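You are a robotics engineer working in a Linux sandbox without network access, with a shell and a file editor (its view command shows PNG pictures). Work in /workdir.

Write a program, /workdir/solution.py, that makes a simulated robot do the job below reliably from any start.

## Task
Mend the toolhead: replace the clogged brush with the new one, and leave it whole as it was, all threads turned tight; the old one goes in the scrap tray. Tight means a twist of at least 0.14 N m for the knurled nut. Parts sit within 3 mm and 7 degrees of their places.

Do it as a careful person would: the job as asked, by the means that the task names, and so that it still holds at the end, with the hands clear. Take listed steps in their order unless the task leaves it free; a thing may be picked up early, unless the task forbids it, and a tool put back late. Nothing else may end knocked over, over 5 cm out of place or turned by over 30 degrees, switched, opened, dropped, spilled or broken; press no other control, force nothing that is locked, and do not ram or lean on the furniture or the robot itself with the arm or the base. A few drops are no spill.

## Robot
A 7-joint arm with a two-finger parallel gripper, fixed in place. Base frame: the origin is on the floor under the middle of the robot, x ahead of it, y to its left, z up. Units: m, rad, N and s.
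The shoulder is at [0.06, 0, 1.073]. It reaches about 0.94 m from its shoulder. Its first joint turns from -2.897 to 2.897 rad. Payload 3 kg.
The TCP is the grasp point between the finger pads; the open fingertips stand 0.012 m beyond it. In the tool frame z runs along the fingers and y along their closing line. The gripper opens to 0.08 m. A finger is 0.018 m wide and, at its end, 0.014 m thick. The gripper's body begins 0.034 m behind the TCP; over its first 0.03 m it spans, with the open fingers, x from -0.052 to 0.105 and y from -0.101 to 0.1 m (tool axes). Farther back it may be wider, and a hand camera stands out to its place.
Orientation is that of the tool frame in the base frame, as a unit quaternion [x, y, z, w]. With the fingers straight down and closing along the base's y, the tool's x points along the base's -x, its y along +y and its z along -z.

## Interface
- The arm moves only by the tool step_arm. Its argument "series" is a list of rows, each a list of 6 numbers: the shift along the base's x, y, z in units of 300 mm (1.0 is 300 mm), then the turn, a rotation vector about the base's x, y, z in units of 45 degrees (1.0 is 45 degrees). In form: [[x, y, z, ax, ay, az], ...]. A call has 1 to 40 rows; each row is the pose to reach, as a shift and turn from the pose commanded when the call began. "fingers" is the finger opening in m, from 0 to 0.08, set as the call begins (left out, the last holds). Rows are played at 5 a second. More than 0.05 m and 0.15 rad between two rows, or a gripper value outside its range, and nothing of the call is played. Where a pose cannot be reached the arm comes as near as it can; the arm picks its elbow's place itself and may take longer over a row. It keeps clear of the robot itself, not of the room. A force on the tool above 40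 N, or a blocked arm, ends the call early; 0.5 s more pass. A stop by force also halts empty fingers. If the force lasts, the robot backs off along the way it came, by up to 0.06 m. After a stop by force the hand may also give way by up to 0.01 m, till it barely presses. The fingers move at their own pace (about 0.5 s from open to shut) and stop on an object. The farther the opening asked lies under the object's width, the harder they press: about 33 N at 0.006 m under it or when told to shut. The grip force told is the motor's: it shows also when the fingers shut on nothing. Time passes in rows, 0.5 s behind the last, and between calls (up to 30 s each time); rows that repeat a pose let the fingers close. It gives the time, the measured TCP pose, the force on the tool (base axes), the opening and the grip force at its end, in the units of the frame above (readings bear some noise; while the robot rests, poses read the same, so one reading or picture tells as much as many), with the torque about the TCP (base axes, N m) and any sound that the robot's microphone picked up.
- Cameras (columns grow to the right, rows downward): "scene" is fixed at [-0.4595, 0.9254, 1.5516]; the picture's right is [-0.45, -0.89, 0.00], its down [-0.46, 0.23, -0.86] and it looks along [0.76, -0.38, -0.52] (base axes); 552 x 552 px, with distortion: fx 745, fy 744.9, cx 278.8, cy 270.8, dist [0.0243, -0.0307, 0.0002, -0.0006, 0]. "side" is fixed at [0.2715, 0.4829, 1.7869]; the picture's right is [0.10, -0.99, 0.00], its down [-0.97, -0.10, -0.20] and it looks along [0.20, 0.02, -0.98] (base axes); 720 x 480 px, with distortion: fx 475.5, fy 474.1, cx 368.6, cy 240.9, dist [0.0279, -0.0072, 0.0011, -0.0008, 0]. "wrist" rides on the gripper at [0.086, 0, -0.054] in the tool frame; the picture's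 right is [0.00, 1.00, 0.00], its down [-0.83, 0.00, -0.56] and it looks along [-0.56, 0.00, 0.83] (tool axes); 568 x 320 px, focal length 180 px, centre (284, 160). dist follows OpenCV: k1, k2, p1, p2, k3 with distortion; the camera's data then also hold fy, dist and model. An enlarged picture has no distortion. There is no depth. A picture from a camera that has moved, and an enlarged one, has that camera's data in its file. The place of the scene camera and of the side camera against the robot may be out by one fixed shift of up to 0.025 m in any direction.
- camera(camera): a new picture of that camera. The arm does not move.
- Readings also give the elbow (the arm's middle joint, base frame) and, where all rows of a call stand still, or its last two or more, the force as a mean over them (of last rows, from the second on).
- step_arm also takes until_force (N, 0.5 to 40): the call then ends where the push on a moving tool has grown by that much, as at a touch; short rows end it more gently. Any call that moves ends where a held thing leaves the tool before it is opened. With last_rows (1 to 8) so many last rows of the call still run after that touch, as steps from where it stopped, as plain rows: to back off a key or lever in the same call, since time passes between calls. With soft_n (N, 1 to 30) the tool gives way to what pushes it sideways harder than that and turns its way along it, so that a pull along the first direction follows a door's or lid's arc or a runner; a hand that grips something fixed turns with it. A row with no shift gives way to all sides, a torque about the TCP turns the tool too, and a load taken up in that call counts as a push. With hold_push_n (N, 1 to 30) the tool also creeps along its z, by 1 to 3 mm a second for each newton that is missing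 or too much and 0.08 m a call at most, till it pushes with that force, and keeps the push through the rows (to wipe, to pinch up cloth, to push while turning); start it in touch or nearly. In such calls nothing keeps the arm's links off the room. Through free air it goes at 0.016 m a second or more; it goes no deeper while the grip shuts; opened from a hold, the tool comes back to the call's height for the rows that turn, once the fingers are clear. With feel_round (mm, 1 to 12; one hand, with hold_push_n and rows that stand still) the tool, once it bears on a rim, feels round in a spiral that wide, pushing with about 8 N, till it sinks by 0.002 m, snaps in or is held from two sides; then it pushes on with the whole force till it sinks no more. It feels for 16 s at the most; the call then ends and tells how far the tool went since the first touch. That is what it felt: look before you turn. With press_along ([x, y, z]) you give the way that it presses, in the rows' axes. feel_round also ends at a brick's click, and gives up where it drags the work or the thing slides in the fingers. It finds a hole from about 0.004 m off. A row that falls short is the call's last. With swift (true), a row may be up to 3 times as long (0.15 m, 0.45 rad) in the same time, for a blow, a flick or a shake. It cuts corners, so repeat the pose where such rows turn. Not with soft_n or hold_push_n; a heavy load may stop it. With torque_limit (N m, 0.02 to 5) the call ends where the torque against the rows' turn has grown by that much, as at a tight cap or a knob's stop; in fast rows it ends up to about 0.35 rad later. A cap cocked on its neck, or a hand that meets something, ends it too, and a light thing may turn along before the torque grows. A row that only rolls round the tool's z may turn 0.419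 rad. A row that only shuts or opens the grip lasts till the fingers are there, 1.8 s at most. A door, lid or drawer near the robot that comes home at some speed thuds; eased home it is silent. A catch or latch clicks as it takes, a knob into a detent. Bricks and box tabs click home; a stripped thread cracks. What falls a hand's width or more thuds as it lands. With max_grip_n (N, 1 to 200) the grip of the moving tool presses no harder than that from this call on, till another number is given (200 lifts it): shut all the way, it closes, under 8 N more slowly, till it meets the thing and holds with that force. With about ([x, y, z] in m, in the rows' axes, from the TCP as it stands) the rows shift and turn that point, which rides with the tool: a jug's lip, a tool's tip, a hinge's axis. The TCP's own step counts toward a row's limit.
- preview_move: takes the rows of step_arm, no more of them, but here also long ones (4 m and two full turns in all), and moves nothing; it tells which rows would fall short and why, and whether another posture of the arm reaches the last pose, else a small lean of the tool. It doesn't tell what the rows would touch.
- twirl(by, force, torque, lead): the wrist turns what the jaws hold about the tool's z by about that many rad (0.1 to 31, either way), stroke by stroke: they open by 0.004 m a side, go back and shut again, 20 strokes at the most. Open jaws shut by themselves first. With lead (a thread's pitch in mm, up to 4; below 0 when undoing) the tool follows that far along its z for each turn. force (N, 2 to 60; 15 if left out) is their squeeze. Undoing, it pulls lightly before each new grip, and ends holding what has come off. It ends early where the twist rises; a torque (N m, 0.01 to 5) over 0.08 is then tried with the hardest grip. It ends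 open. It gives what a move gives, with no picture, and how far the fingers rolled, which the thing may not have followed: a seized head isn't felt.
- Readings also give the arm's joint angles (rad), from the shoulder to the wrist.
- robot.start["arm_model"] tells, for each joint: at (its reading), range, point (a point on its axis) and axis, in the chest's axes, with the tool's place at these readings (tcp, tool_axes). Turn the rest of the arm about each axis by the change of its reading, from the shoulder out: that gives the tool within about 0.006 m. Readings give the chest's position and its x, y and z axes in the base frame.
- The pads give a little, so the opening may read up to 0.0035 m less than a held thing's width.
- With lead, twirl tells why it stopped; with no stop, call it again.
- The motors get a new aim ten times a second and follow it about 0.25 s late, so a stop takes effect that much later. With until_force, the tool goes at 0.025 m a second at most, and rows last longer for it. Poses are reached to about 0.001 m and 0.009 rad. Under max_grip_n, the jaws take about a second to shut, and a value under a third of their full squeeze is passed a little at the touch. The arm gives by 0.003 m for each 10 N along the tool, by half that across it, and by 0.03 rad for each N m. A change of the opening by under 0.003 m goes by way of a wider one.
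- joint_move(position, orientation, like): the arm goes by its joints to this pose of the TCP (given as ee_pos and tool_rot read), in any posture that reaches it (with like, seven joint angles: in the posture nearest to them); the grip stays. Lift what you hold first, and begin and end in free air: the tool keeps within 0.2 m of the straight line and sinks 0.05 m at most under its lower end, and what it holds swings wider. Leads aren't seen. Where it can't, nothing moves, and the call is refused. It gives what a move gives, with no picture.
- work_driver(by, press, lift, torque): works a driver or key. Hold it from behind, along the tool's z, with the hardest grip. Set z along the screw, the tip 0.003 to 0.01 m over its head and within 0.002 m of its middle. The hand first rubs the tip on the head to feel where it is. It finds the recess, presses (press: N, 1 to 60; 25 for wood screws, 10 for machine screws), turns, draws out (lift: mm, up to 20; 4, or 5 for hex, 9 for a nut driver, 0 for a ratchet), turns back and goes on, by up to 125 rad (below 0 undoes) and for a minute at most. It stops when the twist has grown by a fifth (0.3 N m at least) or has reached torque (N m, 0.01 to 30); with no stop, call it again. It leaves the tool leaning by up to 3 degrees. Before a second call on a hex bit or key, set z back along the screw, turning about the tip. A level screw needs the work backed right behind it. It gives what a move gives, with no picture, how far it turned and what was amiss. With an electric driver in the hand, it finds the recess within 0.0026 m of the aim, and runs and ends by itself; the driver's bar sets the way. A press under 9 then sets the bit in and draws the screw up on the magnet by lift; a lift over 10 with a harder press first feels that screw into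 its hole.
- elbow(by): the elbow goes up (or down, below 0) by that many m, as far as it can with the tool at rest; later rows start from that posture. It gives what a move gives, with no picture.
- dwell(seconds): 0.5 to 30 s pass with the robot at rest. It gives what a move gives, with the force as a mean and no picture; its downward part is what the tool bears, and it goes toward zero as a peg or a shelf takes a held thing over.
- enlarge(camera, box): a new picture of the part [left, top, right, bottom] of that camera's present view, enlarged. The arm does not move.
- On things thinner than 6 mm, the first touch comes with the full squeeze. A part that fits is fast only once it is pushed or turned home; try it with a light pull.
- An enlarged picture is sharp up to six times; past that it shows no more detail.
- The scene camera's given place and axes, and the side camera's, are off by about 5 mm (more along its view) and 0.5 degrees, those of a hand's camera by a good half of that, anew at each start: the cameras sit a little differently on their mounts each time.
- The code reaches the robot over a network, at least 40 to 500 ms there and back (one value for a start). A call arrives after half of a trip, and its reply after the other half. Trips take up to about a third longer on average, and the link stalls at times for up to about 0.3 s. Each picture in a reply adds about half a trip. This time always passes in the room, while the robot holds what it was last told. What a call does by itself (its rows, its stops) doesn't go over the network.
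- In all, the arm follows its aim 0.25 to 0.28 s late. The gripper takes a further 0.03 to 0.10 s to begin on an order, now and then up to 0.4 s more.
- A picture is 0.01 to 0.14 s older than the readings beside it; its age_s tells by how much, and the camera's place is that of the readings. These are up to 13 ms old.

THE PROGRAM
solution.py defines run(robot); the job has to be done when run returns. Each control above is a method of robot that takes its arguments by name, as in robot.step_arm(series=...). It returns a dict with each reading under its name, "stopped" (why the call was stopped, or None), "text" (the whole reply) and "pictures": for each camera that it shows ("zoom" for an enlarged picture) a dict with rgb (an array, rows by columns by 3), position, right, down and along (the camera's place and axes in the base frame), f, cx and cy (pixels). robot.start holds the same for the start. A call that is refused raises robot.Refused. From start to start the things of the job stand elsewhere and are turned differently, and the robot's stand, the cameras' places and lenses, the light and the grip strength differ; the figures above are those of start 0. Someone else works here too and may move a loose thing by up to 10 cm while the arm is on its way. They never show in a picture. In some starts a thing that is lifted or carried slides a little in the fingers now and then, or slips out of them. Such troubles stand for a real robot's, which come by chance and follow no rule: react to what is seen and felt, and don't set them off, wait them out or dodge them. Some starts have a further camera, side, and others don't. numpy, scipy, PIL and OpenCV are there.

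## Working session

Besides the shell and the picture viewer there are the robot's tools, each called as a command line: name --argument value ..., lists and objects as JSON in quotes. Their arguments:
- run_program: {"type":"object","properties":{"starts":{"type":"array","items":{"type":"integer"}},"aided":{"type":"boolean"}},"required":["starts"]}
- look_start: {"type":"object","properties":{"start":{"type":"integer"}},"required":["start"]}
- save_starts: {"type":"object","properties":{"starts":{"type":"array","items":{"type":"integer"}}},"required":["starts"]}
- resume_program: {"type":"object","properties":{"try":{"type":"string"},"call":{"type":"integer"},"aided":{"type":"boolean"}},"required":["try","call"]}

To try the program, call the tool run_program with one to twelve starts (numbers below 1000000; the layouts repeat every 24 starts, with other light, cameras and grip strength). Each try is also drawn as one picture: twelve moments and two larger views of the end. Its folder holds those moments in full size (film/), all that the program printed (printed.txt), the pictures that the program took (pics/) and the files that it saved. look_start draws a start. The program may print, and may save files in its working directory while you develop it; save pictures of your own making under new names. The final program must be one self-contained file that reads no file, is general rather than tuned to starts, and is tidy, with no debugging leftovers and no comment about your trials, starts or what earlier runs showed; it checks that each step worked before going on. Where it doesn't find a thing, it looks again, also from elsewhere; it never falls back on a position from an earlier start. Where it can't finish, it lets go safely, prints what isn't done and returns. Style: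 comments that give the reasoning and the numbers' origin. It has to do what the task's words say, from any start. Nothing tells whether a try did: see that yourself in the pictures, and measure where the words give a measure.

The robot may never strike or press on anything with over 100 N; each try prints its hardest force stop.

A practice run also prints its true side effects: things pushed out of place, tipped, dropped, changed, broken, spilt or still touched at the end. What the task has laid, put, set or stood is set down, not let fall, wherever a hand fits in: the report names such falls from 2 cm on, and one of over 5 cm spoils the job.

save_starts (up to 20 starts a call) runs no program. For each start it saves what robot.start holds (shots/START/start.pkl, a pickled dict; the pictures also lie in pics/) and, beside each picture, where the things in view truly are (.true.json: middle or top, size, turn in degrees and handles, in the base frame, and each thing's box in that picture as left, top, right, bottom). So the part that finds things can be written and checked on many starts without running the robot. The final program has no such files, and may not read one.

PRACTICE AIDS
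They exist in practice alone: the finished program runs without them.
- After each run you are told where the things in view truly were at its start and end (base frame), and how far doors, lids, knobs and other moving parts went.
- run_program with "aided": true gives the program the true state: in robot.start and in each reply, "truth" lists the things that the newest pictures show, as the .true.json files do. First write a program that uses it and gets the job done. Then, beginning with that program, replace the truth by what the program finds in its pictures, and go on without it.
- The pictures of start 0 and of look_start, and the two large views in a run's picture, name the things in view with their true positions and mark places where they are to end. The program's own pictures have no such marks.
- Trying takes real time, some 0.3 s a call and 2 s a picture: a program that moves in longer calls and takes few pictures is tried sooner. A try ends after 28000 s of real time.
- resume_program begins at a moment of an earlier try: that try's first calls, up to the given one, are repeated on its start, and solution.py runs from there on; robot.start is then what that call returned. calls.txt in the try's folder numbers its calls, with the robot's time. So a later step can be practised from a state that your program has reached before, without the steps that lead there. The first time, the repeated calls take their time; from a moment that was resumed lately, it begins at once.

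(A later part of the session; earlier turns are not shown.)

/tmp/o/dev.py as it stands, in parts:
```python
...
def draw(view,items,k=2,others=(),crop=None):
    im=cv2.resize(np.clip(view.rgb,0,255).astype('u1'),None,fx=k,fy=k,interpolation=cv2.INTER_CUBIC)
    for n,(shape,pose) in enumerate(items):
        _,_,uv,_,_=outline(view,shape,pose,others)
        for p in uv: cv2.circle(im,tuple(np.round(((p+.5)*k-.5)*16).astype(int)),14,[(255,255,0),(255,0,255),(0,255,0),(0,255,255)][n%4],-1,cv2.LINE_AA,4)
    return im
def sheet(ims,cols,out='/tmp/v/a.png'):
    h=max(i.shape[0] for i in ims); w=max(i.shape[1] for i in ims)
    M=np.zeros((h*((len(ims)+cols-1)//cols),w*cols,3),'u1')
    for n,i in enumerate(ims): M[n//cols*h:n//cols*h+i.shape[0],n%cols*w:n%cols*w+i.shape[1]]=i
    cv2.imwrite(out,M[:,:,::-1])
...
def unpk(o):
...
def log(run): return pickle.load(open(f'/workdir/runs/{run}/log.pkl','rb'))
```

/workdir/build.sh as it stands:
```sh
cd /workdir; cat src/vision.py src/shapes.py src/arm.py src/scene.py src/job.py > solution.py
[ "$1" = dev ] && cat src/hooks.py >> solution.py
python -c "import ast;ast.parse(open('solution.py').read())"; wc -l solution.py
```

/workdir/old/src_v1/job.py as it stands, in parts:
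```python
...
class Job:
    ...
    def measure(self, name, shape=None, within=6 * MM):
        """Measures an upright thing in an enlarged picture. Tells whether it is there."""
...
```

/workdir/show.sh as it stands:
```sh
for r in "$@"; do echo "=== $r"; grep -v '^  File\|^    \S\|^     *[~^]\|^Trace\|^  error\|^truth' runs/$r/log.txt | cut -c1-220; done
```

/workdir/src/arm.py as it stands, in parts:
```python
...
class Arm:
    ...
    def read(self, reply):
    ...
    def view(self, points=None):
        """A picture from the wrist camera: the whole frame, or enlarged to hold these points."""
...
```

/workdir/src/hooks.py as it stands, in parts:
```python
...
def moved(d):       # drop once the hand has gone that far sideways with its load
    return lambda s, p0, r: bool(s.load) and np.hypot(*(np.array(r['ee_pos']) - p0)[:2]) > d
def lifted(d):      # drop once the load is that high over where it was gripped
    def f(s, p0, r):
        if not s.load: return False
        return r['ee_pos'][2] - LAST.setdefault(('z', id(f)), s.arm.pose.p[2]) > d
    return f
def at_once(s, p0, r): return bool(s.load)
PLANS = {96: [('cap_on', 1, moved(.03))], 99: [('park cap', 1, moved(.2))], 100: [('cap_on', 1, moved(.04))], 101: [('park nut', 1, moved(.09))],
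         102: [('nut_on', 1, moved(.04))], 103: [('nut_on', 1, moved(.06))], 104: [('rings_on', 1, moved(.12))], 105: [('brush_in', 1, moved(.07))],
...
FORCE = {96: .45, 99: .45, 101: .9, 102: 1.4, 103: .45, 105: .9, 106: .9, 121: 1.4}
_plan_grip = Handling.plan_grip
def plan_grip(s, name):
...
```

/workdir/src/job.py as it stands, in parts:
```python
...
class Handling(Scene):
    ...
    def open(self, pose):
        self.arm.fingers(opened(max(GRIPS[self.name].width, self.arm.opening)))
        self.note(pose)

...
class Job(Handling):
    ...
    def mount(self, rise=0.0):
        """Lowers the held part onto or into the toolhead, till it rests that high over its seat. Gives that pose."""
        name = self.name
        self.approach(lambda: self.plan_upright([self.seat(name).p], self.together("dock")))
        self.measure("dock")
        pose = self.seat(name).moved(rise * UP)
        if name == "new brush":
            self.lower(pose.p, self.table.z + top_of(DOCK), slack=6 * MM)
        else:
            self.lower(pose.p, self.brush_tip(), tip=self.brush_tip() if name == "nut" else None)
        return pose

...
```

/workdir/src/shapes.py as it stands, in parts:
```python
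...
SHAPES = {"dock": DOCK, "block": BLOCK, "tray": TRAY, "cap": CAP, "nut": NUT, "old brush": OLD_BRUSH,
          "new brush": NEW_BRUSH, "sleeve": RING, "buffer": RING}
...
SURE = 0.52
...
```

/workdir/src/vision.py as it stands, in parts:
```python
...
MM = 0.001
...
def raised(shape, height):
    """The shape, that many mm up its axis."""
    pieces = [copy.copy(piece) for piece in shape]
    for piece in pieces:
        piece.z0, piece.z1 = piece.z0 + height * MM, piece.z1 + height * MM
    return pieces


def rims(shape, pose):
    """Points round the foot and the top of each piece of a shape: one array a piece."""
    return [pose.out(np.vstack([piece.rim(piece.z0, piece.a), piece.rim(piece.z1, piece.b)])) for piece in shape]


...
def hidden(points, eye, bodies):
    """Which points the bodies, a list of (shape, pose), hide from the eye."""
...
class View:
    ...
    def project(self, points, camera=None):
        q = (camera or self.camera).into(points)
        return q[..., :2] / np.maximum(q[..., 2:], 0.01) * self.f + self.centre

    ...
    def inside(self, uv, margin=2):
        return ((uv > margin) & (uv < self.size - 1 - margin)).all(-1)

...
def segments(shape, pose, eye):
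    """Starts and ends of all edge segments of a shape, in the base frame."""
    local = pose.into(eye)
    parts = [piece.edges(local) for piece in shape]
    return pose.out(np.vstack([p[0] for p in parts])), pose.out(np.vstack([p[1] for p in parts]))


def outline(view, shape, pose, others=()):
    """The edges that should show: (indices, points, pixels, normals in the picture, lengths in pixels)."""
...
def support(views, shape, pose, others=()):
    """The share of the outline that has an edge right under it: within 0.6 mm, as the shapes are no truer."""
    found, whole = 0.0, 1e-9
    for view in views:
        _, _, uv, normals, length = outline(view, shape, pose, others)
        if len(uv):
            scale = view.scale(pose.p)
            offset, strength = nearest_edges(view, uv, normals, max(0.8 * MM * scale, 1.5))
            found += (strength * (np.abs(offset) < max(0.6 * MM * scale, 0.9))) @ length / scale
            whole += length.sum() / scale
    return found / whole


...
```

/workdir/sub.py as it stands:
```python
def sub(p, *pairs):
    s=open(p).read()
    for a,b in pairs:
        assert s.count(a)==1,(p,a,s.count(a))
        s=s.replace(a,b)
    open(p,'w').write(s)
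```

```bash
cd /workdir && bash show.sh 035_start61 | grep -v "elbow\|best cost" | sed -n '/take new brush/,$p' | cut -c1-150 | head -120
```

```text
== take new brush call 251 t 533 real 911 cpu 57 
  #255 at [0.4867 0.7956 0.8428] yaw 237 (rel 175) tilt 49 slack 0.007
  #256 measure new brush ok sup 0.84 [0.84 0.95] d=[ 0.1  0.8 -0. ] 
  #267 shut ['new brush', 'buffer', 'sleeve'] w 0.0062 [-0.0744 -0.      0.0662] [ 0.75  0.   -0.67]
== brush_in call 275 t 574 real 958 cpu 58 
  #277 at [0.5798 0.5804 0.8693] yaw 233 (rel 185) tilt 48 slack 0.134
  #278 measure dock ok sup 1.00  d=[-0.3 -0.1 -0. ] 
  #279 held new brush sup 0.89 dfoot=[ 0.8 -0.5  0.5] swing -0.010 side 0.000 
  #286 held new brush sup 0.92 dfoot=[-0.3  0.  -0.1] swing 0.002 side 0.000 
   #296 step_arm p=[0.5799, 0.5805, 0.8691] w=0.0062/32.0 F=[0.9, 0.1, 1.0] stopped in row 1: TOUCH 
   #297 step_arm p=[0.58, 0.5804, 0.8691] w=0.0062/32.2 F=[-0.6, -0.7, 1.0] stopped in row 1: TOUCH 
  #297 lowered new brush off [ 0.1 -0.2 -0.1]
  #303 measure new brush ok sup 0.77 [0.81 0.71] d=[ 0.5  0.  -0. ] 
== take nut call 303 t 616 real 1023 cpu 61 
  #306 at [0.4545 0.6451 0.7858] yaw 154 (rel 95) tilt 17 slack 0.044
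  #307 measure nut ok sup 0.92  d=[ 0.2 -0.5  0. ] 
  #321 shut ['nut'] w 0.0310 [-0.0137  0.      0.0441] [ 0.29  0.   -0.96]
   #323 step_arm p=[0.455, 0.6445, 0.8321] w=0.0004/24.7 F=[0.6, -0.3, 0.1] stopped in row 2: the held thing left the tool 
Trouble: a part slipped from the fingers
   #324 dwell p=[0.455, 0.6445, 0.8322] w=0.0004/25.0 F=[0.18, -0.01, 0.03]  
== find nut call 330 t 658 real 1051 cpu 63 lost ['nut']
  #335 on_posts nut []
  #335 on_floor nut r=0.200 [([0.435, 0.66, 0.756], '')]
  #340 on_floor nut r=0.012 [([0.435, 0.66, 0.756], '')]
  #340 locate nut ok sup 0.74  d=[ -0.3   3.8 -31.5] 
== take nut call 340 t 681 real 1074 cpu 69 
  #343 at [0.4354 0.6592 0.7546] yaw 125 (rel 65) tilt 0 slack 0.035
  #344 measure nut ok sup 0.90  d=[-0.6  0.7  0. ] 
  #356 shut ['nut'] w 0.0307 [ 0.0218 -0.     -0.0005] [-1.    0.   -0.01]
== lay_handy nut call 364 t 723 real 1106 cpu 70 
  #365 held nut sup 0.93 dfoot=[-0.6 -0.3 -1.2] swing 0.001 side -0.000 
  #368 at [0.4558 0.645  0.754 ] yaw 194 (rel 135) tilt 1 slack 0.038
  #369 held nut sup 0.96 dfoot=[ 0.4 -0.1 -0.3] swing -0.003 side -0.000 
   #377 step_arm p=[0.4557, 0.6449, 0.754] w=0.0310/32.0 F=[0.3, -0.4, 0.1] stopped in row 1: TOUCH 
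   #378 step_arm p=[0.4557, 0.645, 0.754] w=0.0310/32.3 F=[-0.2, -0.1, -0.1] stopped in row 1: TOUCH 
  #381 measure nut ok sup 0.87  d=[ 3.6 -9.9  0. ] 
== take nut call 381 t 752 real 1138 cpu 73 
  #384 at [0.4487 0.6331 0.7561] yaw 193 (rel 135) tilt 46 slack 0.115
  #385 measure nut ok sup 0.82  d=[-0.6 -0.   0. ] 
  #402 shut ['nut'] w 0.0314 [0.0222 0.     0.0233] [-0.7   0.   -0.72]
== nut_on call 410 t 794 real 1184 cpu 73 
  #415 at [0.5796 0.5799 0.8439] yaw 123 (rel 75) tilt -44 slack 0.044
  #416 measure dock ok sup 0.93  d=[-6.6 -9.  -0. ] 
  #417 held nut sup 0.98 dfoot=[ 2.  -0.2 -1.2] swing -0.003 side -0.001 
  #420 held nut sup 0.97 dfoot=[0. 0. 0.] swing -0.002 side -0.002 
   #427 step_arm p=[0.5717, 0.5727, 0.886] w=0.0314/32.1 F=[0.9, -0.3, -0.5] stopped in row 1: TOUCH 
   #428 step_arm p=[0.5721, 0.5728, 0.8859] w=0.0314/32.3 F=[0.2, 0.0, 1.2] stopped in row 1: TOUCH 
  #430 held nut sup 0.97 dfoot=[-0.  0. -0.] swing 0.001 side -0.002 
   #433 step_arm p=[0.5703, 0.5745, 0.8861] w=0.0314/31.9 F=[-0.3, -0.2, 1.0] stopped in row 1: TOUCH 
   #434 step_arm p=[0.571, 0.5744, 0.8855] w=0.0314/31.8 F=[0.1, 0.0, 0.0] stopped in row 1: TOUCH 
  #436 held nut sup 0.97 dfoot=[ 0.  0. -0.] swing 0.000 side -0.002 
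   #439 step_arm p=[0.5704, 0.5725, 0.886] w=0.0314/31.9 F=[0.6, 0.7, 0.2] stopped in row 1: TOUCH 
   #440 step_arm p=[0.5706, 0.5723, 0.8859] w=0.0314/32.5 F=[0.2, -0.4, 0.5] stopped in row 1: TOUCH 
  #442 held nut sup 0.97 dfoot=[ 0.  0. -0.] swing -0.000 side -0.002 
   #446 step_arm p=[0.5725, 0.5716, 0.8869] w=0.0314/32.0 F=[0.4, -0.6, 0.2] stopped in row 1: TOUCH 
   #447 step_arm p=[0.5727, 0.5717, 0.8868] w=0.0314/32.3 F=[0.2, 0.0, 0.3] stopped in row 1: TOUCH 
  #449 held nut sup 0.97 dfoot=[-0.  0.  0.] swing -0.000 side -0.002 
   #453 step_arm p=[0.5733, 0.5745, 0.8866] w=0.0314/31.8 F=[0.8, -0.5, 0.2] stopped in row 1: TOUCH 
   #454 step_arm p=[0.5731, 0.5742, 0.8866] w=0.0314/31.9 F=[-0.2, -0.1, -0.2] stopped in row 1: TOUCH 
  #456 held nut sup 0.97 dfoot=[ 0.  0. -0.] swing -0.001 side -0.001 
Trouble: the nut does not go down
   #459 dwell p=[0.5725, 0.5738, 0.9002] w=0.0314/32.1 F=[-0.03, -0.03, -0.58]  
== nut_on call 463 t 857 real 1311 cpu 76 
  #465 at [0.5728 0.573  0.8445] yaw 83 (rel 35) tilt -44 slack 0.123
  #466 measure dock NO sup 0.00  d=[-6. -6.  0.] 
  #467 held nut sup 0.98 dfoot=[-0.  -0.   0.1] swing -0.002 side -0.002 
  #471 held nut sup 0.97 dfoot=[ 0.1  0.  -0. ] swing -0.004 side -0.002 
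   #481 step_arm p=[0.573, 0.5729, 0.8864] w=0.0314/31.8 F=[0.6, 0.5, 0.2] stopped in row 1: TOUCH 
   #482 step_arm p=[0.5731, 0.5729, 0.8864] w=0.0314/32.2 F=[-0.9, -0.8, -0.6] stopped in row 1: TOUCH 
  #484 held nut sup 0.98 dfoot=[-0.  0.  0.] swing -0.000 side -0.003 
   #486 step_arm p=[0.5725, 0.5746, 0.8868] w=0.0314/31.5 F=[0.1, -0.4, -0.4] stopped in row 1: TOUCH 
   #487 step_arm p=[0.5726, 0.5744, 0.8868] w=0.0314/32.2 F=[0.0, 0.0, -0.1] stopped in row 1: TOUCH 
  #489 held nut sup 0.98 dfoot=[-0.  0.  0.] swing 0.000 side -0.003 
   #491 step_arm p=[0.5715, 0.5736, 0.8866] w=0.0314/31.9 F=[0.8, 0.1, 0.2] stopped in row 1: TOUCH 
   #492 step_arm p=[0.572, 0.5736, 0.8866] w=0.0314/32.2 F=[-0.4, 0.0, 1.5] stopped in row 1: TOUCH 
  #494 held nut sup 0.98 dfoot=[ 0.  0. -0.] swing -0.000 side -0.004 
   #496 step_arm p=[0.5718, 0.5716, 0.8865] w=0.0314/32.1 F=[0.2, 0.0, 0.3] stopped in row 1: TOUCH 
   #497 step_arm p=[0.5718, 0.5712, 0.8866] w=0.0314/31.7 F=[-0.1, 0.7, 2.2] stopped in row 1: TOUCH 
  #499 held nut sup 0.98 dfoot=[0. 0. 0.] swing -0.000 side -0.004 
   #502 step_arm p=[0.5746, 0.5728, 0.8865] w=0.0314/32.2 F=[0.0, 0.3, 0.6] stopped in row 1: TOUCH 
   #503 step_arm p=[0.5744, 0.5727, 0.8865] w=0.0314/31.3 F=[0.9, -0.6, 0.1] stopped in row 1: TOUCH 
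  #505 held nut sup 0.98 dfoot=[-0.  0.  0.] swing 0.001 side -0.004 
Trouble: the nut does not go down
   #508 dwell p=[0.5744, 0.5726, 0.9005] w=0.0314/32.2 F=[0.13, 0.14, -0.5]  
== nut_on call 512 t 913 real 1396 cpu 80 
  #515 at [0.5738 0.5724 0.8446] yaw 43 (rel -5) tilt -45 slack 0.136
  #516 measure dock NO sup 0.00  d=[-6. -6.  0.] 
  #517 held nut sup 0.98 dfoot=[ 0.1 -0.  -0. ] swing -0.001 side -0.004 
  #521 held nut sup 0.97 dfoot=[ 0.1  0.  -0. ] swing -0.001 side -0.004 
   #529 step_arm p=[0.575, 0.5724, 0.8867] w=0.0314/32.1 F=[0.9, -0.5, 0.3] stopped in row 1: TOUCH 
   #530 step_arm p=[0.5744, 0.573, 0.8866] w=0.0314/31.6 F=[-0.1, 0.6, -1.0] stopped in row 1: TOUCH 
  #532 held nut sup 0.96 dfoot=[-0.  0.  0.] swing 0.001 side -0.005 
   #535 step_arm p=[0.5755, 0.5729, 0.8865] w=0.0314/32.3 F=[0.4, 0.5, -0.2] stopped in row 1: TOUCH 
   #536 step_arm p=[0.5754, 0.5731, 0.8865] w=0.0314/31.8 F=[-0.3, -0.2, 0.1] stopped in row 1: TOUCH 
  #538 held nut sup 0.97 dfoot=[ 0.  0. -0.] swing -0.000 side -0.006 
   #540 step_arm p=[0.5739, 0.5741, 0.8866] w=0.0314/32.0 F=[0.7, 0.7, 0.2] stopped in row 1: TOUCH 
   #541 step_arm p=[0.5737, 0.574, 0.8866] w=0.0314/32.1 F=[0.2, -0.8, -1.1] stopped in row 1: TOUCH 
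  #543 held nut sup 0.97 dfoot=[-0.  0. -0.] swing -0.001 side -0.006 
   #546 step_arm p=[0.5728, 0.5712, 0.8865] w=0.0314/32.1 F=[0.3, -0.5, 0.6] stopped in row 1: TOUCH 
   #547 step_arm p=[0.572, 0.5718, 0.8868] w=0.0314/32.1 F=[1.0, 0.4, 0.4] stopped in row 1: TOUCH 
  #549 held nut sup 0.97 dfoot=[ 0.  0. -0.] swing 0.000 side -0.007 
   #552 step_arm p=[0.575, 0.5707, 0.8865] w=0.0314/31.6 F=[0.7, 0.3, 0.0] stopped in row 1: TOUCH 
   #553 step_arm p=[0.5755, 0.5713, 0.8865] w=0.0314/32.1 F=[0.6, 0.6, 0.4] stopped in row 1: TOUCH 
  #555 held nut sup 0.98 dfoot=[-0.  0.  0.] swing -0.000 side -0.008 
Trouble: the nut does not go down
   #558 dwell p=[0.5751, 0.5709, 0.8997] w=0.0314/31.9 F=[0.14, -0.05, -0.45]  
== nut_on call 562 t 971 real 1495 cpu 84 
  #564 at [0.5744 0.5714 0.8446] yaw 3 (rel -45) tilt -45 slack 0.111
  #565 measure dock NO sup 0.00  d=[-6. -6.  0.] 
  #566 held nut sup 0.99 dfoot=[-0.1  0.   0.1] swing 0.003 side -0.007 
  #569 held nut sup 0.99 dfoot=[-0.1 -0.   0. ] swing 0.002 side -0.007 
   #579 step_arm p=[0.5743, 0.5719, 0.8867] w=0.0314/31.9 F=[-0.5, 0.6, 0.1] stopped in row 1: TOUCH 
   #580 step_arm p=[0.5743, 0.5721, 0.8867] w=0.0314/32.3 F=[-1.0, -0.1, 0.1] stopped in row 1: TOUCH 
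  #582 held nut sup 0.98 dfoot=[-0. -0. -0.] swing 0.001 side -0.006 
   #586 step_arm p=[0.5763, 0.5716, 0.8867] w=0.0314/32.5 F=[0.2, 0.2, -0.3] stopped in row 1: TOUCH 
   #587 step_arm p=[0.5763, 0.5719, 0.8867] w=0.0314/32.4 F=[-0.6, 0.0, 0.9] stopped in row 1: TOUCH 
  #589 held nut sup 0.99 dfoot=[-0. -0.  0.] swing 0.001 side -0.006 
   #592 step_arm p=[0.5741, 0.5731, 0.8868] w=0.0314/31.7 F=[-0.1, 0.2, 0.7] stopped in row 1: TOUCH 
   #593 step_arm p=[0.574, 0.5732, 0.8868] w=0.0314/32.3 F=[-0.7, 0.2, -0.6] stopped in row 1: TOUCH 
  #595 held nut sup 0.99 dfoot=[-0. -0.  0.] swing 0.002 side -0.005 
```

View /workdir/runs/035_start61/film.png

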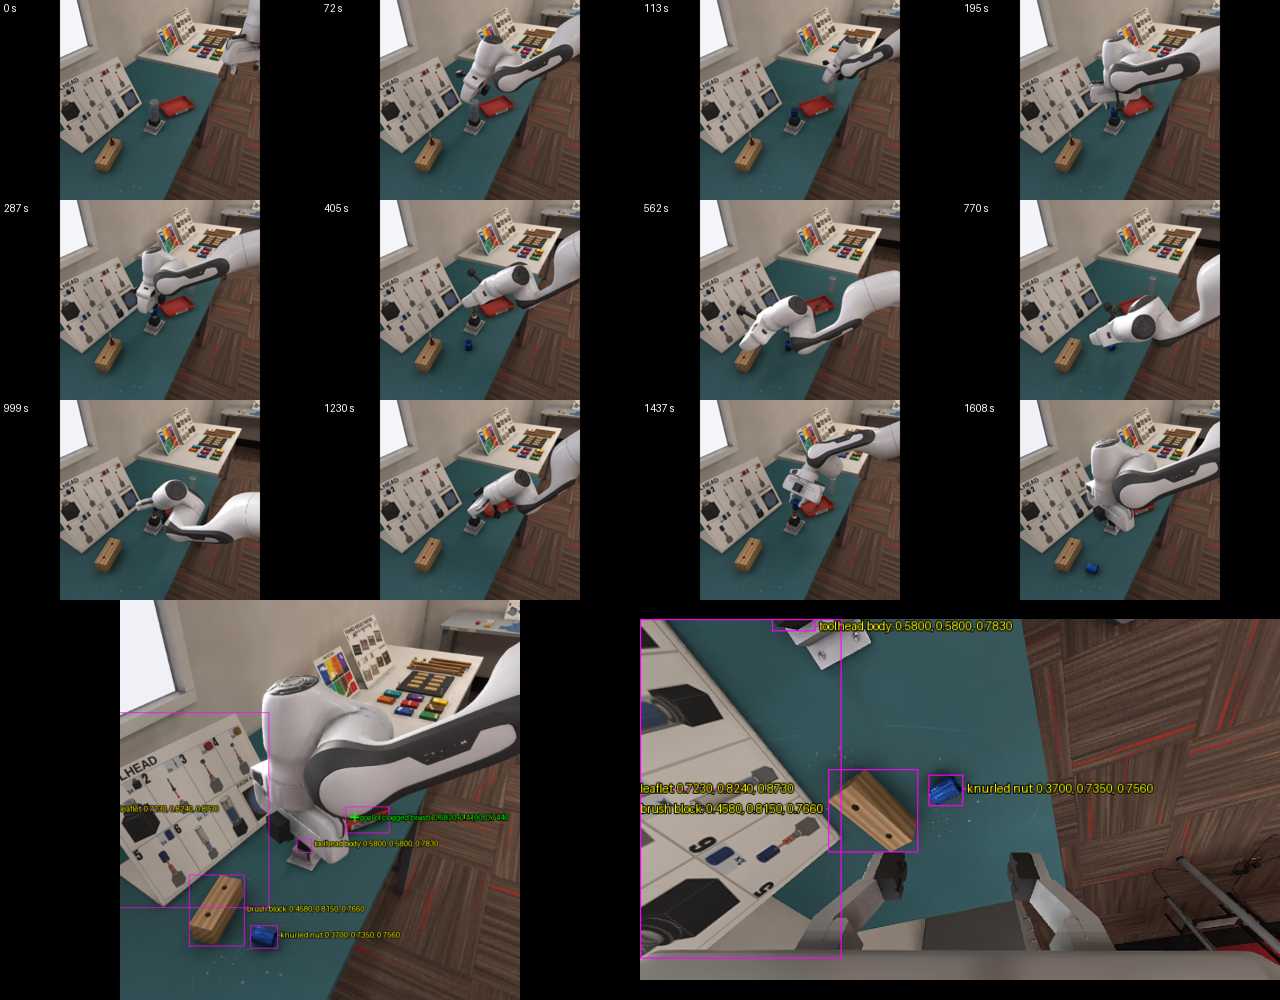

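```bash
cd /workdir && cat > /tmp/d1.py <<'E'
import sys,glob,os; sys.path.insert(0,'/workdir')
from dev import *
rows=[]; ims=[]
def share(views,shape,pose,others):
    a=b=0
    for v in views:
        s,e=segments(shape,pose,v.camera.p); p=(s+e)/2; L=np.linalg.norm(e-s,axis=1)
        free=~hidden(p,v.camera.p,[(shape,pose)])
        k=outline(v,shape,pose,others)[0]
        a+=L[k].sum(); b+=L[free].sum()
    return a/b,a
out=[]
for f in sorted(glob.glob('runs/0[23]*/log.pkl')):
    run=f.split('/')[1]
    if run<'028': continue
    for kind,name,rec,T in log(run):
        if kind=='measure':
            views,old,P,sup,others,parts=unpk(rec)
            shape=[p for n,h in parts.items() for p in raised(SHAPES[n],h/MM)]
            sh,L=share(views,shape,P,others)
            err=None
            if name=='dock' and 'toolhead body' in T and 'centre' in T['toolhead body']:
                c=np.array(T['toolhead body']['centre'][:2]); err=(np.linalg.norm(old.p[:2]-c),np.linalg.norm(P.p[:2]-c))
            out.append((run,views[0].no,name,sup,sh,L,np.linalg.norm(P.p-old.p),err))
            if run=='035_start61' and views[0].no==416: ims.append(draw(views[0],[(shape,P),(shape,old)],k=1))
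pickle.dump(out,open('/tmp/share.pkl','wb'))
sheet(ims,1)
d=[o for o in out if o[2]=='dock' and o[7] and o[3]>SURE]
print(len(d),'dock err before/after mm',np.mean([o[7] for o in d],0)*1e3,np.max([o[7] for o in d],0)*1e3)
for name in SHAPES:
    x=sorted((round(o[4],2),round(o[3],2),round(o[6]*1e3,1),o[0],o[1]) for o in out if o[2]==name and o[3]>SURE-.15*(name=='cap'))
    print(name,len(x),x[:6], np.percentile([y[0] for y in x],[5,50]) if x else '')
E
python3 /tmp/d1.py
```

```text
113 dock err before/after mm [1.4481 1.4558] [16.6318 16.7147]
dock 181 [(np.float64(0.02), np.float64(0.93), np.float64(11.2), '035_start61', 416), (np.float64(0.06), np.float64(0.91), np.float64(2.9), '032_start102', 398), (np.float64(0.84), np.float64(0.97), np.float64(0.4), '028_start49', 349), (np.float64(0.85), np.float64(0.94), np.float64(0.5), '033_start22', 390), (np.float64(0.86), np.float64(0.95), np.float64(0.5), '031_start98', 387), (np.float64(0.86), np.float64(0.97), np.float64(0.1), '033_start17', 378)] [0.86 0.99]
block 0 [] 
tray 120 [(np.float64(0.88), np.float64(0.91), np.float64(3.6), '029_start57', 195), (np.float64(0.91), np.float64(0.89), np.float64(0.7), '033_start12', 214), (np.float64(0.91), np.float64(0.89), np.float64(2.0), '031_start72', 217), (np.float64(0.92), np.float64(0.78), np.float64(1.6), '031_start82', 227), (np.float64(0.92), np.float64(0.8), np.float64(0.2), '033_start18', 273), (np.float64(0.92), np.float64(0.8), np.float64(2.6), '035_start61', 235)] [0.9295 0.96  ]
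cap 290 [(np.float64(0.65), np.float64(0.69), np.float64(0.5), '029_start56', 340), (np.float64(0.66), np.float64(0.82), np.float64(4.3), '029_start73', 53), (np.float64(0.67), np.float64(0.64), np.float64(0.4), '029_start51', 373), (np.float64(0.67), np.float64(0.69), np.float64(7.7), '029_start51', 410), (np.float64(0.67), np.float64(0.77), np.float64(4.3), '029_start56', 378), (np.float64(0.67), np.float64(0.8), np.float64(5.1), '032_start96', 463)] [0.85 0.89]
nut 508 [(np.float64(0.65), np.float64(0.93), np.float64(1.2), '032_start101', 295), (np.float64(0.73), np.float64(0.84), np.float64(0.6), '032_start105', 422), (np.float64(0.73), np.float64(0.85), np.float64(7.5), '032_start105', 81), (np.float64(0.73), np.float64(0.86), np.float64(0.8), '032_start105', 298), (np.float64(0.73), np.float64(0.87), np.float64(0.4), '032_start105', 213), (np.float64(0.73), np.float64(0.87), np.float64(0.6), '032_start105', 133)] [0.74 0.94]
old brush 190 [(np.float64(0.52), np.float64(0.88), np.float64(2.5), '028_start49', 177), (np.float64(0.52), np.float64(0.89), np.float64(1.7), '032_start121', 193), (np.float64(0.53), np.float64(0.83), np.float64(1.0), '029_start52', 202), (np.float64(0.53), np.float64(0.88), np.float64(1.2), '033_start22', 195), (np.float64(0.54), np.float64(0.87), np.float64(0.8), '029_start57', 175), (np.float64(0.54), np.float64(0.92), np.float64(1.2), '033_start19', 199)] [0.5545 1.    ]
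new brush 196 [(np.float64(0.77), np.float64(0.81), np.float64(1.3), '032_start104', 303), (np.float64(0.79), np.float64(0.83), np.float64(1.7), '029_start52', 645), (np.float64(0.81), np.float64(0.78), np.float64(37.0), '029_start57', 239), (np.float64(0.83), np.float64(0.63), np.float64(1.3), '031_start79', 282), (np.float64(0.83), np.float64(0.65), np.float64(1.1), '028_start35', 279), (np.float64(0.83), np.float64(0.67), np.float64(0.9), '032_start103', 275)] [0.83 0.9 ]
sleeve 20 [(np.float64(0.69), np.float64(0.95), np.float64(269.5), '029_start54', 285), (np.float64(0.71), np.float64(0.92), np.float64(269.6), '029_start54', 302), (np.float64(0.82), np.float64(0.93), np.float64(184.8), '032_start122', 169), (np.float64(0.86), np.float64(0.92), np.float64(83.1), '029_start59', 184), (np.float64(0.9), np.float64(0.86), np.float64(1.4), '032_start104', 697), (np.float64(0.9), np.float64(0.9), np.float64(41.5), '028_start29', 160)] [0.709 1.   ]
buffer 159 [(np.float64(0.43), np.float64(0.91), np.float64(184.1), '032_start122', 178), (np.float64(0.44), np.float64(0.94), np.float64(81.5), '029_start59', 193), (np.float64(0.47), np.float64(0.99), np.float64(40.7), '028_start29', 169), (np.float64(0.55), np.float64(0.99), np.float64(26.9), '033_start18', 195), (np.float64(0.61), np.float64(0.91), np.float64(2.0), '035_start61', 208), (np.float64(0.69), np.float64(0.88), np.float64(1.4), '035_start37', 193)] [0.826 0.9  ]
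```

View /tmp/v/a.png

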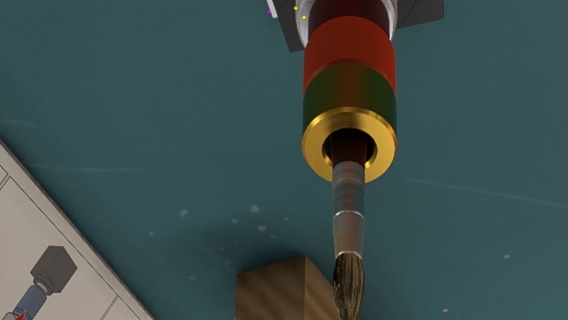

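```bash
cd /workdir && cat > /tmp/d2.py <<'E'
import sys,glob,os; sys.path.insert(0,'/workdir')
from dev import *
out={}
fr=lambda views,shape,pose: max(v.inside(v.project(np.vstack(rims(shape,pose)))).mean() for v in views)
for f in sorted(glob.glob('runs/0[23]*/log.pkl')):
    run=f.split('/')[1]
    if run<'028': continue
    for kind,name,rec,T in log(run):
        if kind=='measure':
            views,old,P,sup,others,parts=unpk(rec)
            shape=[p for n,h in parts.items() for p in raised(SHAPES[n],h/MM)]
            out.setdefault((kind,name),[]).append((round(float(fr(views,shape,P)),2),round(float(sup),2),run,views[0].no))
        if kind=='held':
            view,shape,held,(P,sup)=unpk(rec)
            out.setdefault((kind,name),[]).append((round(float(fr([view],shape,view.tool*P)),2),round(float(sup),2),run,view.no))
for k,x in out.items(): print(k,len(x),sorted(y for y in x if y[1]>.3)[:4])
E
python3 /tmp/d2.py; bash show.sh 035_start61 | grep -v "elbow\|best cost" | sed -n '/park nut/,/take new brush/p' | cut -c1-150 | head -60; bash show.sh 035_start47 | grep -A25 "left the tool" | cut -c1-150
```

```text
('measure', 'cap') 353 [(0.62, 0.64, '029_start51', 373), (0.62, 0.69, '029_start51', 410), (0.62, 0.69, '029_start56', 340), (0.62, 0.77, '029_start56', 378)]
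('held', 'cap') 298 [(0.6, 0.76, '032_start104', 43), (0.61, 0.73, '032_start104', 48), (0.62, 0.63, '032_start104', 806), (0.64, 0.56, '029_start53', 53)]
('measure', 'nut') 512 [(0.39, 0.93, '032_start101', 295), (0.66, 0.99, '031_start82', 337), (1.0, 0.33, '031_start98', 151), (1.0, 0.44, '035_start61', 1076)]
('held', 'nut') 361 [(1.0, 0.56, '032_start121', 301), (1.0, 0.58, '032_start121', 305), (1.0, 0.61, '031_start72', 309), (1.0, 0.65, '031_start72', 313)]
('measure', 'buffer') 165 [(1.0, 0.34, '029_start48', 132), (1.0, 0.46, '029_start48', 131), (1.0, 0.47, '032_start104', 384), (1.0, 0.49, '032_start104', 202)]
('measure', 'new brush') 196 [(1.0, 0.62, '028_start50', 268), (1.0, 0.63, '031_start79', 282), (1.0, 0.63, '031_start81', 264), (1.0, 0.65, '028_start35', 279)]
('held', 'buffer') 130 [(1.0, 0.65, '029_start52', 652), (1.0, 0.69, '029_start52', 646), (1.0, 0.83, '029_start59', 228), (1.0, 0.86, '029_start59', 222)]
('measure', 'old brush') 191 [(0.77, 0.88, '028_start49', 177), (0.77, 0.89, '032_start121', 193), (0.78, 0.83, '029_start52', 202), (0.78, 0.88, '033_start22', 195)]
('held', 'old brush') 130 [(0.85, 0.93, '033_start13', 219), (0.85, 0.96, '033_start13', 224), (0.88, 0.85, '028_start50', 204), (0.88, 0.87, '028_start35', 205)]
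('measure', 'tray') 121 [(1.0, 0.51, '028_start29', 436), (1.0, 0.6, '031_start81', 393), (1.0, 0.61, '028_start24', 395), (1.0, 0.62, '031_start77', 398)]
('measure', 'dock') 203 [(0.16, 0.93, '035_start61', 416), (0.3, 0.91, '032_start102', 398), (1.0, 0.7, '031_start79', 260), (1.0, 0.84, '028_start31', 433)]
('held', 'new brush') 125 [(1.0, 0.54, '033_start12', 253), (1.0, 0.55, '029_start59', 317), (1.0, 0.58, '028_start50', 254), (1.0, 0.58, '031_start81', 245)]
('measure', 'sleeve') 24 [(1.0, 0.33, '029_start48', 159), (1.0, 0.37, '029_start48', 141), (1.0, 0.44, '032_start104', 188), (1.0, 0.49, '029_start54', 290)]
('held', 'sleeve') 1 [(1.0, 0.98, '032_start104', 678)]
== park nut call 145 t 368 real 691 cpu 47 
  #148 at [0.4551 0.6452 0.7863] yaw 214 (rel 155) tilt 0 slack 0.042
  #149 held nut sup 0.94 dfoot=[ 0.8 -0.6 -2.4] swing -0.024 side 0.004 
  #154 held nut sup 0.93 dfoot=[ 0.1  0.1 -0.1] swing 0.001 side 0.004 
   #156 step_arm p=[0.4563, 0.6452, 0.7856] w=0.0310/32.0 F=[-0.6, -0.1, 0.7] stopped in row 1: TOUCH 
   #157 step_arm p=[0.4561, 0.6451, 0.7856] w=0.0310/32.0 F=[0.5, -0.1, 1.2] stopped in row 1: TOUCH 
  #157 lowered nut off [0.6 0.3 1.7]
  #160 measure nut ok sup 0.92  d=[-0.4 -0.   0. ] 
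== take buffer call 160 t 393 real 733 cpu 49 
  #163 at [0.5797 0.5803 0.8398] yaw 213 (rel 165) tilt 50 slack 0.126
  #164 measure buffer ok sup 0.91 [0.79 0.51] d=[-0.6  1.8 -0. ] 
  #174 shut ['buffer', 'sleeve'] w 0.0205 [-0.0085 -0.      0.0078] [ 0.76  0.   -0.65]
== rings_on call 178 t 420 real 759 cpu 50 
  #180 at [0.4881 0.7952 0.8133] yaw 237 (rel 175) tilt 50 slack 0.000
  #181 measure new brush ok sup 0.94  d=[-1.6  0.1  0. ] 
  #182 held buffer sup 0.98 dfoot=[ 0.9 -0.2 -0.6] swing 0.002 side -0.001 
  #186 held buffer sup 0.96 dfoot=[-0.2  0.1  0.1] swing 0.013 side -0.005 
   #200 step_arm p=[0.4874, 0.795, 0.8135] w=0.0202/31.9 F=[-0.4, -0.6, -0.2] stopped in row 1: TOUCH 
   #201 step_arm p=[0.487, 0.7953, 0.8135] w=0.0202/31.8 F=[-0.8, 0.2, 0.0] stopped in row 1: TOUCH 
  #201 lowered buffer off [0.6 0.3 1.1]
  #208 measure buffer ok sup 0.91 [0.95 0.96] d=[1.6 1.2 0. ] 
== take old brush call 208 t 464 real 820 cpu 52 
  #212 at [0.5797 0.5803 0.8598] yaw 103 (rel 55) tilt -45 slack 0.087
  #213 measure old brush ok sup 0.88  d=[-0.2  0.6 -0. ] 
  #222 shut ['old brush'] w 0.0067 [0.063  0.     0.0639] [-0.7   0.   -0.71]
== into_tray call 229 t 495 real 855 cpu 53 
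  #230 held old brush sup 0.89 dfoot=[-0.7  0.3 -0.2] swing 0.003 side -0.005 
  #234 at [0.6676 0.4404 0.7608] yaw 119 (rel 83) tilt 36 slack 0.015
  #235 measure tray ok sup 0.80  d=[1.6 2.1 0. ] 
  #236 held old brush sup 0.89 dfoot=[ 5.6 -0.1 -2.5] swing -0.053 side -0.006 
   #246 step_arm p=[0.6679, 0.4443, 0.7601] w=0.0066/31.8 F=[0.6, -0.7, 2.2] stopped in row 1: TOUCH 
   #247 step_arm p=[0.668, 0.4447, 0.7602] w=0.0066/32.0 F=[-0.3, -0.9, 1.5] stopped in row 1: TOUCH 
  #251 measure old brush ok sup 0.86  d=[-2.8  1.5  0. ] 
== take new brush call 251 t 533 real 911 cpu 57 
   #309 step_arm p=[0.4379, 0.653, 0.971] w=0.0000/21.1 F=[-0.5, 0.3, 0.1] stopped in row 8: the held thing left the tool {'heard': 'thud'}
Trouble: a part slipped from the fingers
   #310 dwell p=[0.4379, 0.6529, 0.9711] w=0.0000/21.7 F=[0.08, 0.16, -0.06]  
   #312 elbow [0.2136, 0.2327, 1.2413] [0.929, 0.778, 0.178, 1.173, -0.124, 1.203, -0.375] None
   #312 elbow p=[0.4381, 0.6528, 0.9712] w=0.0561/0.0 F=[-0.4, -0.1, 0.7]  {'out of reach, approached as far as the arm can': 'row 1'}
== find nut call 312 t 571 real 1014 cpu 60 lost ['nut']
  #316 on_posts nut []
  #316 on_floor nut r=0.200 []
  #323 on_posts nut []
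  #323 on_floor nut r=0.420 [([0.543, 0.428, 0.763], '')]
  #328 on_floor nut r=0.012 [([0.545, 0.428, 0.763], '')]
  #328 locate nut ok sup 0.81  d=[ 107.3 -225.5 -184.4] 
== take nut call 328 t 614 real 1056 cpu 72 
  #331 at [0.5447 0.4281 0.7865] yaw 26 (rel -15) tilt 0 slack 0.151
  #332 measure nut ok sup 0.82  d=[0.  0.2 0. ] 
  #345 shut ['nut'] w 0.0313 [-0.0001 -0.      0.0461] [-0.01  0.   -1.  ]
== nut_on call 353 t 650 real 1090 cpu 74 
  #355 glance moved=True {}
  #356 at [0.4385 0.6507 0.8587] yaw 25 (rel -35) tilt -0 slack 0.051
  #357 measure dock ok sup 0.98  d=[ 0.   0.5 -0. ] 
  #358 held nut sup 0.83 dfoot=[-0.7 -0.4 -1.3] swing -0.023 side 0.000 
   #375 step_arm p=[0.4372, 0.6505, 0.864] w=0.0312/30.7 F=[1.2, 0.1, 0.4] stopped in row 1: TOUCH 
   #376 step_arm p=[0.4374, 0.6508, 0.864] w=0.0312/30.5 F=[0.9, -1.4, 1.0] stopped in row 1: TOUCH 
  #376 lowered nut off [ 0.7 -0.1  1.1]
  #379 measure nut ok sup 0.72  d=[ 0.2 -0.5  0. ] 
== tighten call 379 t 679 real 1134 cpu 77 
```

```bash
cd /workdir && python3 - <<'E'
from sub import sub
sub('src/vision.py',
('''    return found / whole
''','''    # A sliver at a picture's border would fit anywhere, so half of the thing has to be in the frame to count in full.
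    framed = max(view.inside(view.project(np.vstack(rims(shape, pose)))).mean() for view in views)
    return found / whole * min(2 * framed, 1)
'''))
sub('src/job.py',('''        self.measure("dock")
''',''))
E
bash show.sh 035_start61 | grep -v "elbow\|best cost" | sed -n '1,/park nut/p' | cut -c1-150 | tail -50; cat > /tmp/stats.sh <<'E'
cd /workdir; for r in "$@"; do for d in runs/${r}_start*; do grep -h -B0 "left the tool" $d/log.txt | sed "s|^|$d |" | cut -c1-90; done; done
E
bash /tmp/stats.sh 028 029 031 033 035 | grep -v "INJ"
```

```text
=== 035_start61
key 61 []
== look_round call 0 t 0 real 0 cpu 1 
== cap_off call 20 t 54 real 175 cpu 32 
  #22 at [0.5797 0.5803 0.8769] yaw 223 (rel 175) tilt 17 slack 0.081
  #23 measure cap ok sup 0.70  d=[-0.2  0.2  0. ] 
  #32 shut ['cap'] w 0.0436 [-0.0252 -0.      0.0792] [ 0.3   0.   -0.95]
   #33 step_arm p=[0.5796, 0.581, 0.8831] w=0.0436/32.0 F=[0.0, 0.8, -1.1]  {'heard': 'pop'}
   #35 dwell p=[0.5798, 0.581, 0.8866] w=0.0436/31.4 F=[0.02, -0.11, -0.55]  
== park cap call 40 t 94 real 224 cpu 34 
  #42 at [0.8002 0.2702 0.8229] yaw 205 (rel 185) tilt 17 slack 0.068
  #43 held cap sup 0.56 dfoot=[-0.1 -0.2 -0.4] swing 0.006 side -0.002 
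  #48 held cap sup 0.59 dfoot=[-0.1  0.   0.3] swing -0.001 side -0.002 
   #51 step_arm p=[0.8007, 0.2699, 0.8228] w=0.0436/32.1 F=[-0.7, -0.6, 0.0] stopped in row 1: TOUCH 
   #52 step_arm p=[0.8008, 0.2698, 0.8228] w=0.0436/32.2 F=[-0.6, -0.1, 0.8] stopped in row 1: TOUCH 
  #52 lowered cap off [ 0.5 -0.4 -0.1]
  #55 measure cap ok sup 0.56  d=[ 0.3 -0.1  0. ] 
== nut_off call 55 t 123 real 268 cpu 38 
  #58 at [0.5797 0.5803 0.8628] yaw -37 (rel -85) tilt 0 slack 0.024
  #59 measure nut ok sup 0.93  d=[-0.9 -0.2  0. ] 
  #65 shut ['nut'] w 0.0311 [ 0.0009 -0.      0.0514] [-0.  0. -1.]
Trouble: a part slipped from the fingers
   #68 dwell p=[0.5809, 0.5802, 0.8707] w=0.0063/31.4 F=[-0.09, -0.02, -0.34]  
== find nut call 73 t 168 real 344 cpu 40 lost ['nut']
  #78 on_posts nut [([0.58, 0.58, 0.834], '')]
  #83 locate nut ok sup 0.76  d=[-0.7 -1.8 -7.5] 
== nut_off call 83 t 195 real 371 cpu 45 
  #86 at [0.5797 0.5803 0.8628] yaw -37 (rel -85) tilt 0 slack 0.024
  #87 measure nut ok sup 0.91  d=[-1.2  0.8  0. ] 
  #93 shut ['nut'] w 0.0315 [-0.0005 -0.      0.0517] [ 0.01  0.   -1.  ]
   #97 dwell p=[0.58, 0.5817, 0.8731] w=0.0314/31.6 F=[0.0, 0.14, -2.14]  
   #99 step_arm p=[0.5803, 0.5817, 0.8653] w=0.0314/31.9 F=[0.3, -0.8, -1.3] stopped in row 1: TOUCH 
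   #100 step_arm p=[0.5804, 0.5817, 0.8653] w=0.0314/31.0 F=[-0.6, 0.8, -2.2] stopped in row 1: TOUCH 
  #104 shut ['nut'] w 0.0311 [ 0.0004 -0.      0.0497] [-0.  0. -1.]
   #108 dwell p=[0.5806, 0.5808, 0.8727] w=0.0311/32.2 F=[-0.11, -0.11, -2.09]  
  #114 shut ['nut'] w 0.0317 [ 0.0001 -0.      0.0487] [-0.  0. -1.]
   #118 dwell p=[0.5802, 0.5804, 0.8724] w=0.0317/32.5 F=[0.14, -0.07, -2.18]  
   #120 step_arm p=[0.58, 0.5796, 0.8638] w=0.0317/32.4 F=[0.3, 0.6, -0.1] stopped in row 1: TOUCH 
   #121 step_arm p=[0.5799, 0.5797, 0.8637] w=0.0317/32.4 F=[-0.7, 0.4, 0.0] stopped in row 1: TOUCH 
  #125 shut ['nut'] w 0.0313 [ 0.0004 -0.      0.0478] [ 0.  0. -1.]
   #129 dwell p=[0.5806, 0.5804, 0.8727] w=0.0312/31.5 F=[-0.18, 0.06, -1.98]  
  #137 shut ['nut'] w 0.0308 [-0.0003 -0.      0.0465] [ 0.  0. -1.]
   #141 dwell p=[0.5793, 0.5815, 0.873] w=0.0308/31.8 F=[0.15, -0.15, -0.57]  
== park nut call 145 t 368 real 691 cpu 47 
runs/028_start27    #78 step_arm p=[0.2398, 0.6008, 0.9009] w=0.0000/27.3 F=[-0.1, 0.4, 0.
runs/028_start28    #43 step_arm p=[0.7336, 0.2507, 0.9513] w=0.0000/27.8 F=[0.0, 0.6, -0.
runs/028_start34    #41 step_arm p=[0.626, 0.1534, 1.0095] w=0.0001/23.6 F=[0.0, -0.5, 0.5
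runs/029_start51    #40 step_arm p=[0.714, 0.3695, 1.0022] w=0.0000/29.5 F=[-0.2, 0.2, 0.1
runs/031_start98    #138 step_arm p=[0.3133, 0.574, 0.8628] w=0.0002/21.7 F=[-0.2, -0.4, 0
runs/035_start47    #309 step_arm p=[0.4379, 0.653, 0.971] w=0.0000/21.1 F=[-0.5, 0.3, 0.1
runs/035_start61    #323 step_arm p=[0.455, 0.6445, 0.8321] w=0.0004/24.7 F=[0.6, -0.3, 0.
```

```bash
cd /workdir && python3 - <<'E'
from sub import sub
s=open('src/hooks.py').read()
a=s.index('PLANS = {'); b=s.index('_plan_grip = Handling')
s=s[:a]+'''PLANS = {108: [('park cap', 1, moved(.12))], 109: [('nut_on', 1, moved(.04))], 110: [('rings_on', 1, moved(.06))], 111: [('cap_on', 1, moved(.1))],
         112: [('brush_in', 1, moved(.08))], 113: [('take nut', 1, lifted(.05))], 114: [('take cap', 1, lifted(.05))], 115: [('take buffer', 1, lifted(.07))],
         116: [('take old brush', 1, lifted(.07))], 117: [('take new brush', 1, lifted(.07))], 118: [('nut_off', 1, lifted(.06))], 119: [('cap_off', 1, lifted(.09))]}
FORCE = {}
'''+s[b:]
open('src/hooks.py','w').write(s)
E
bash build.sh dev; cp -r src old/src_v2f
```

```text
2147 solution.py
```

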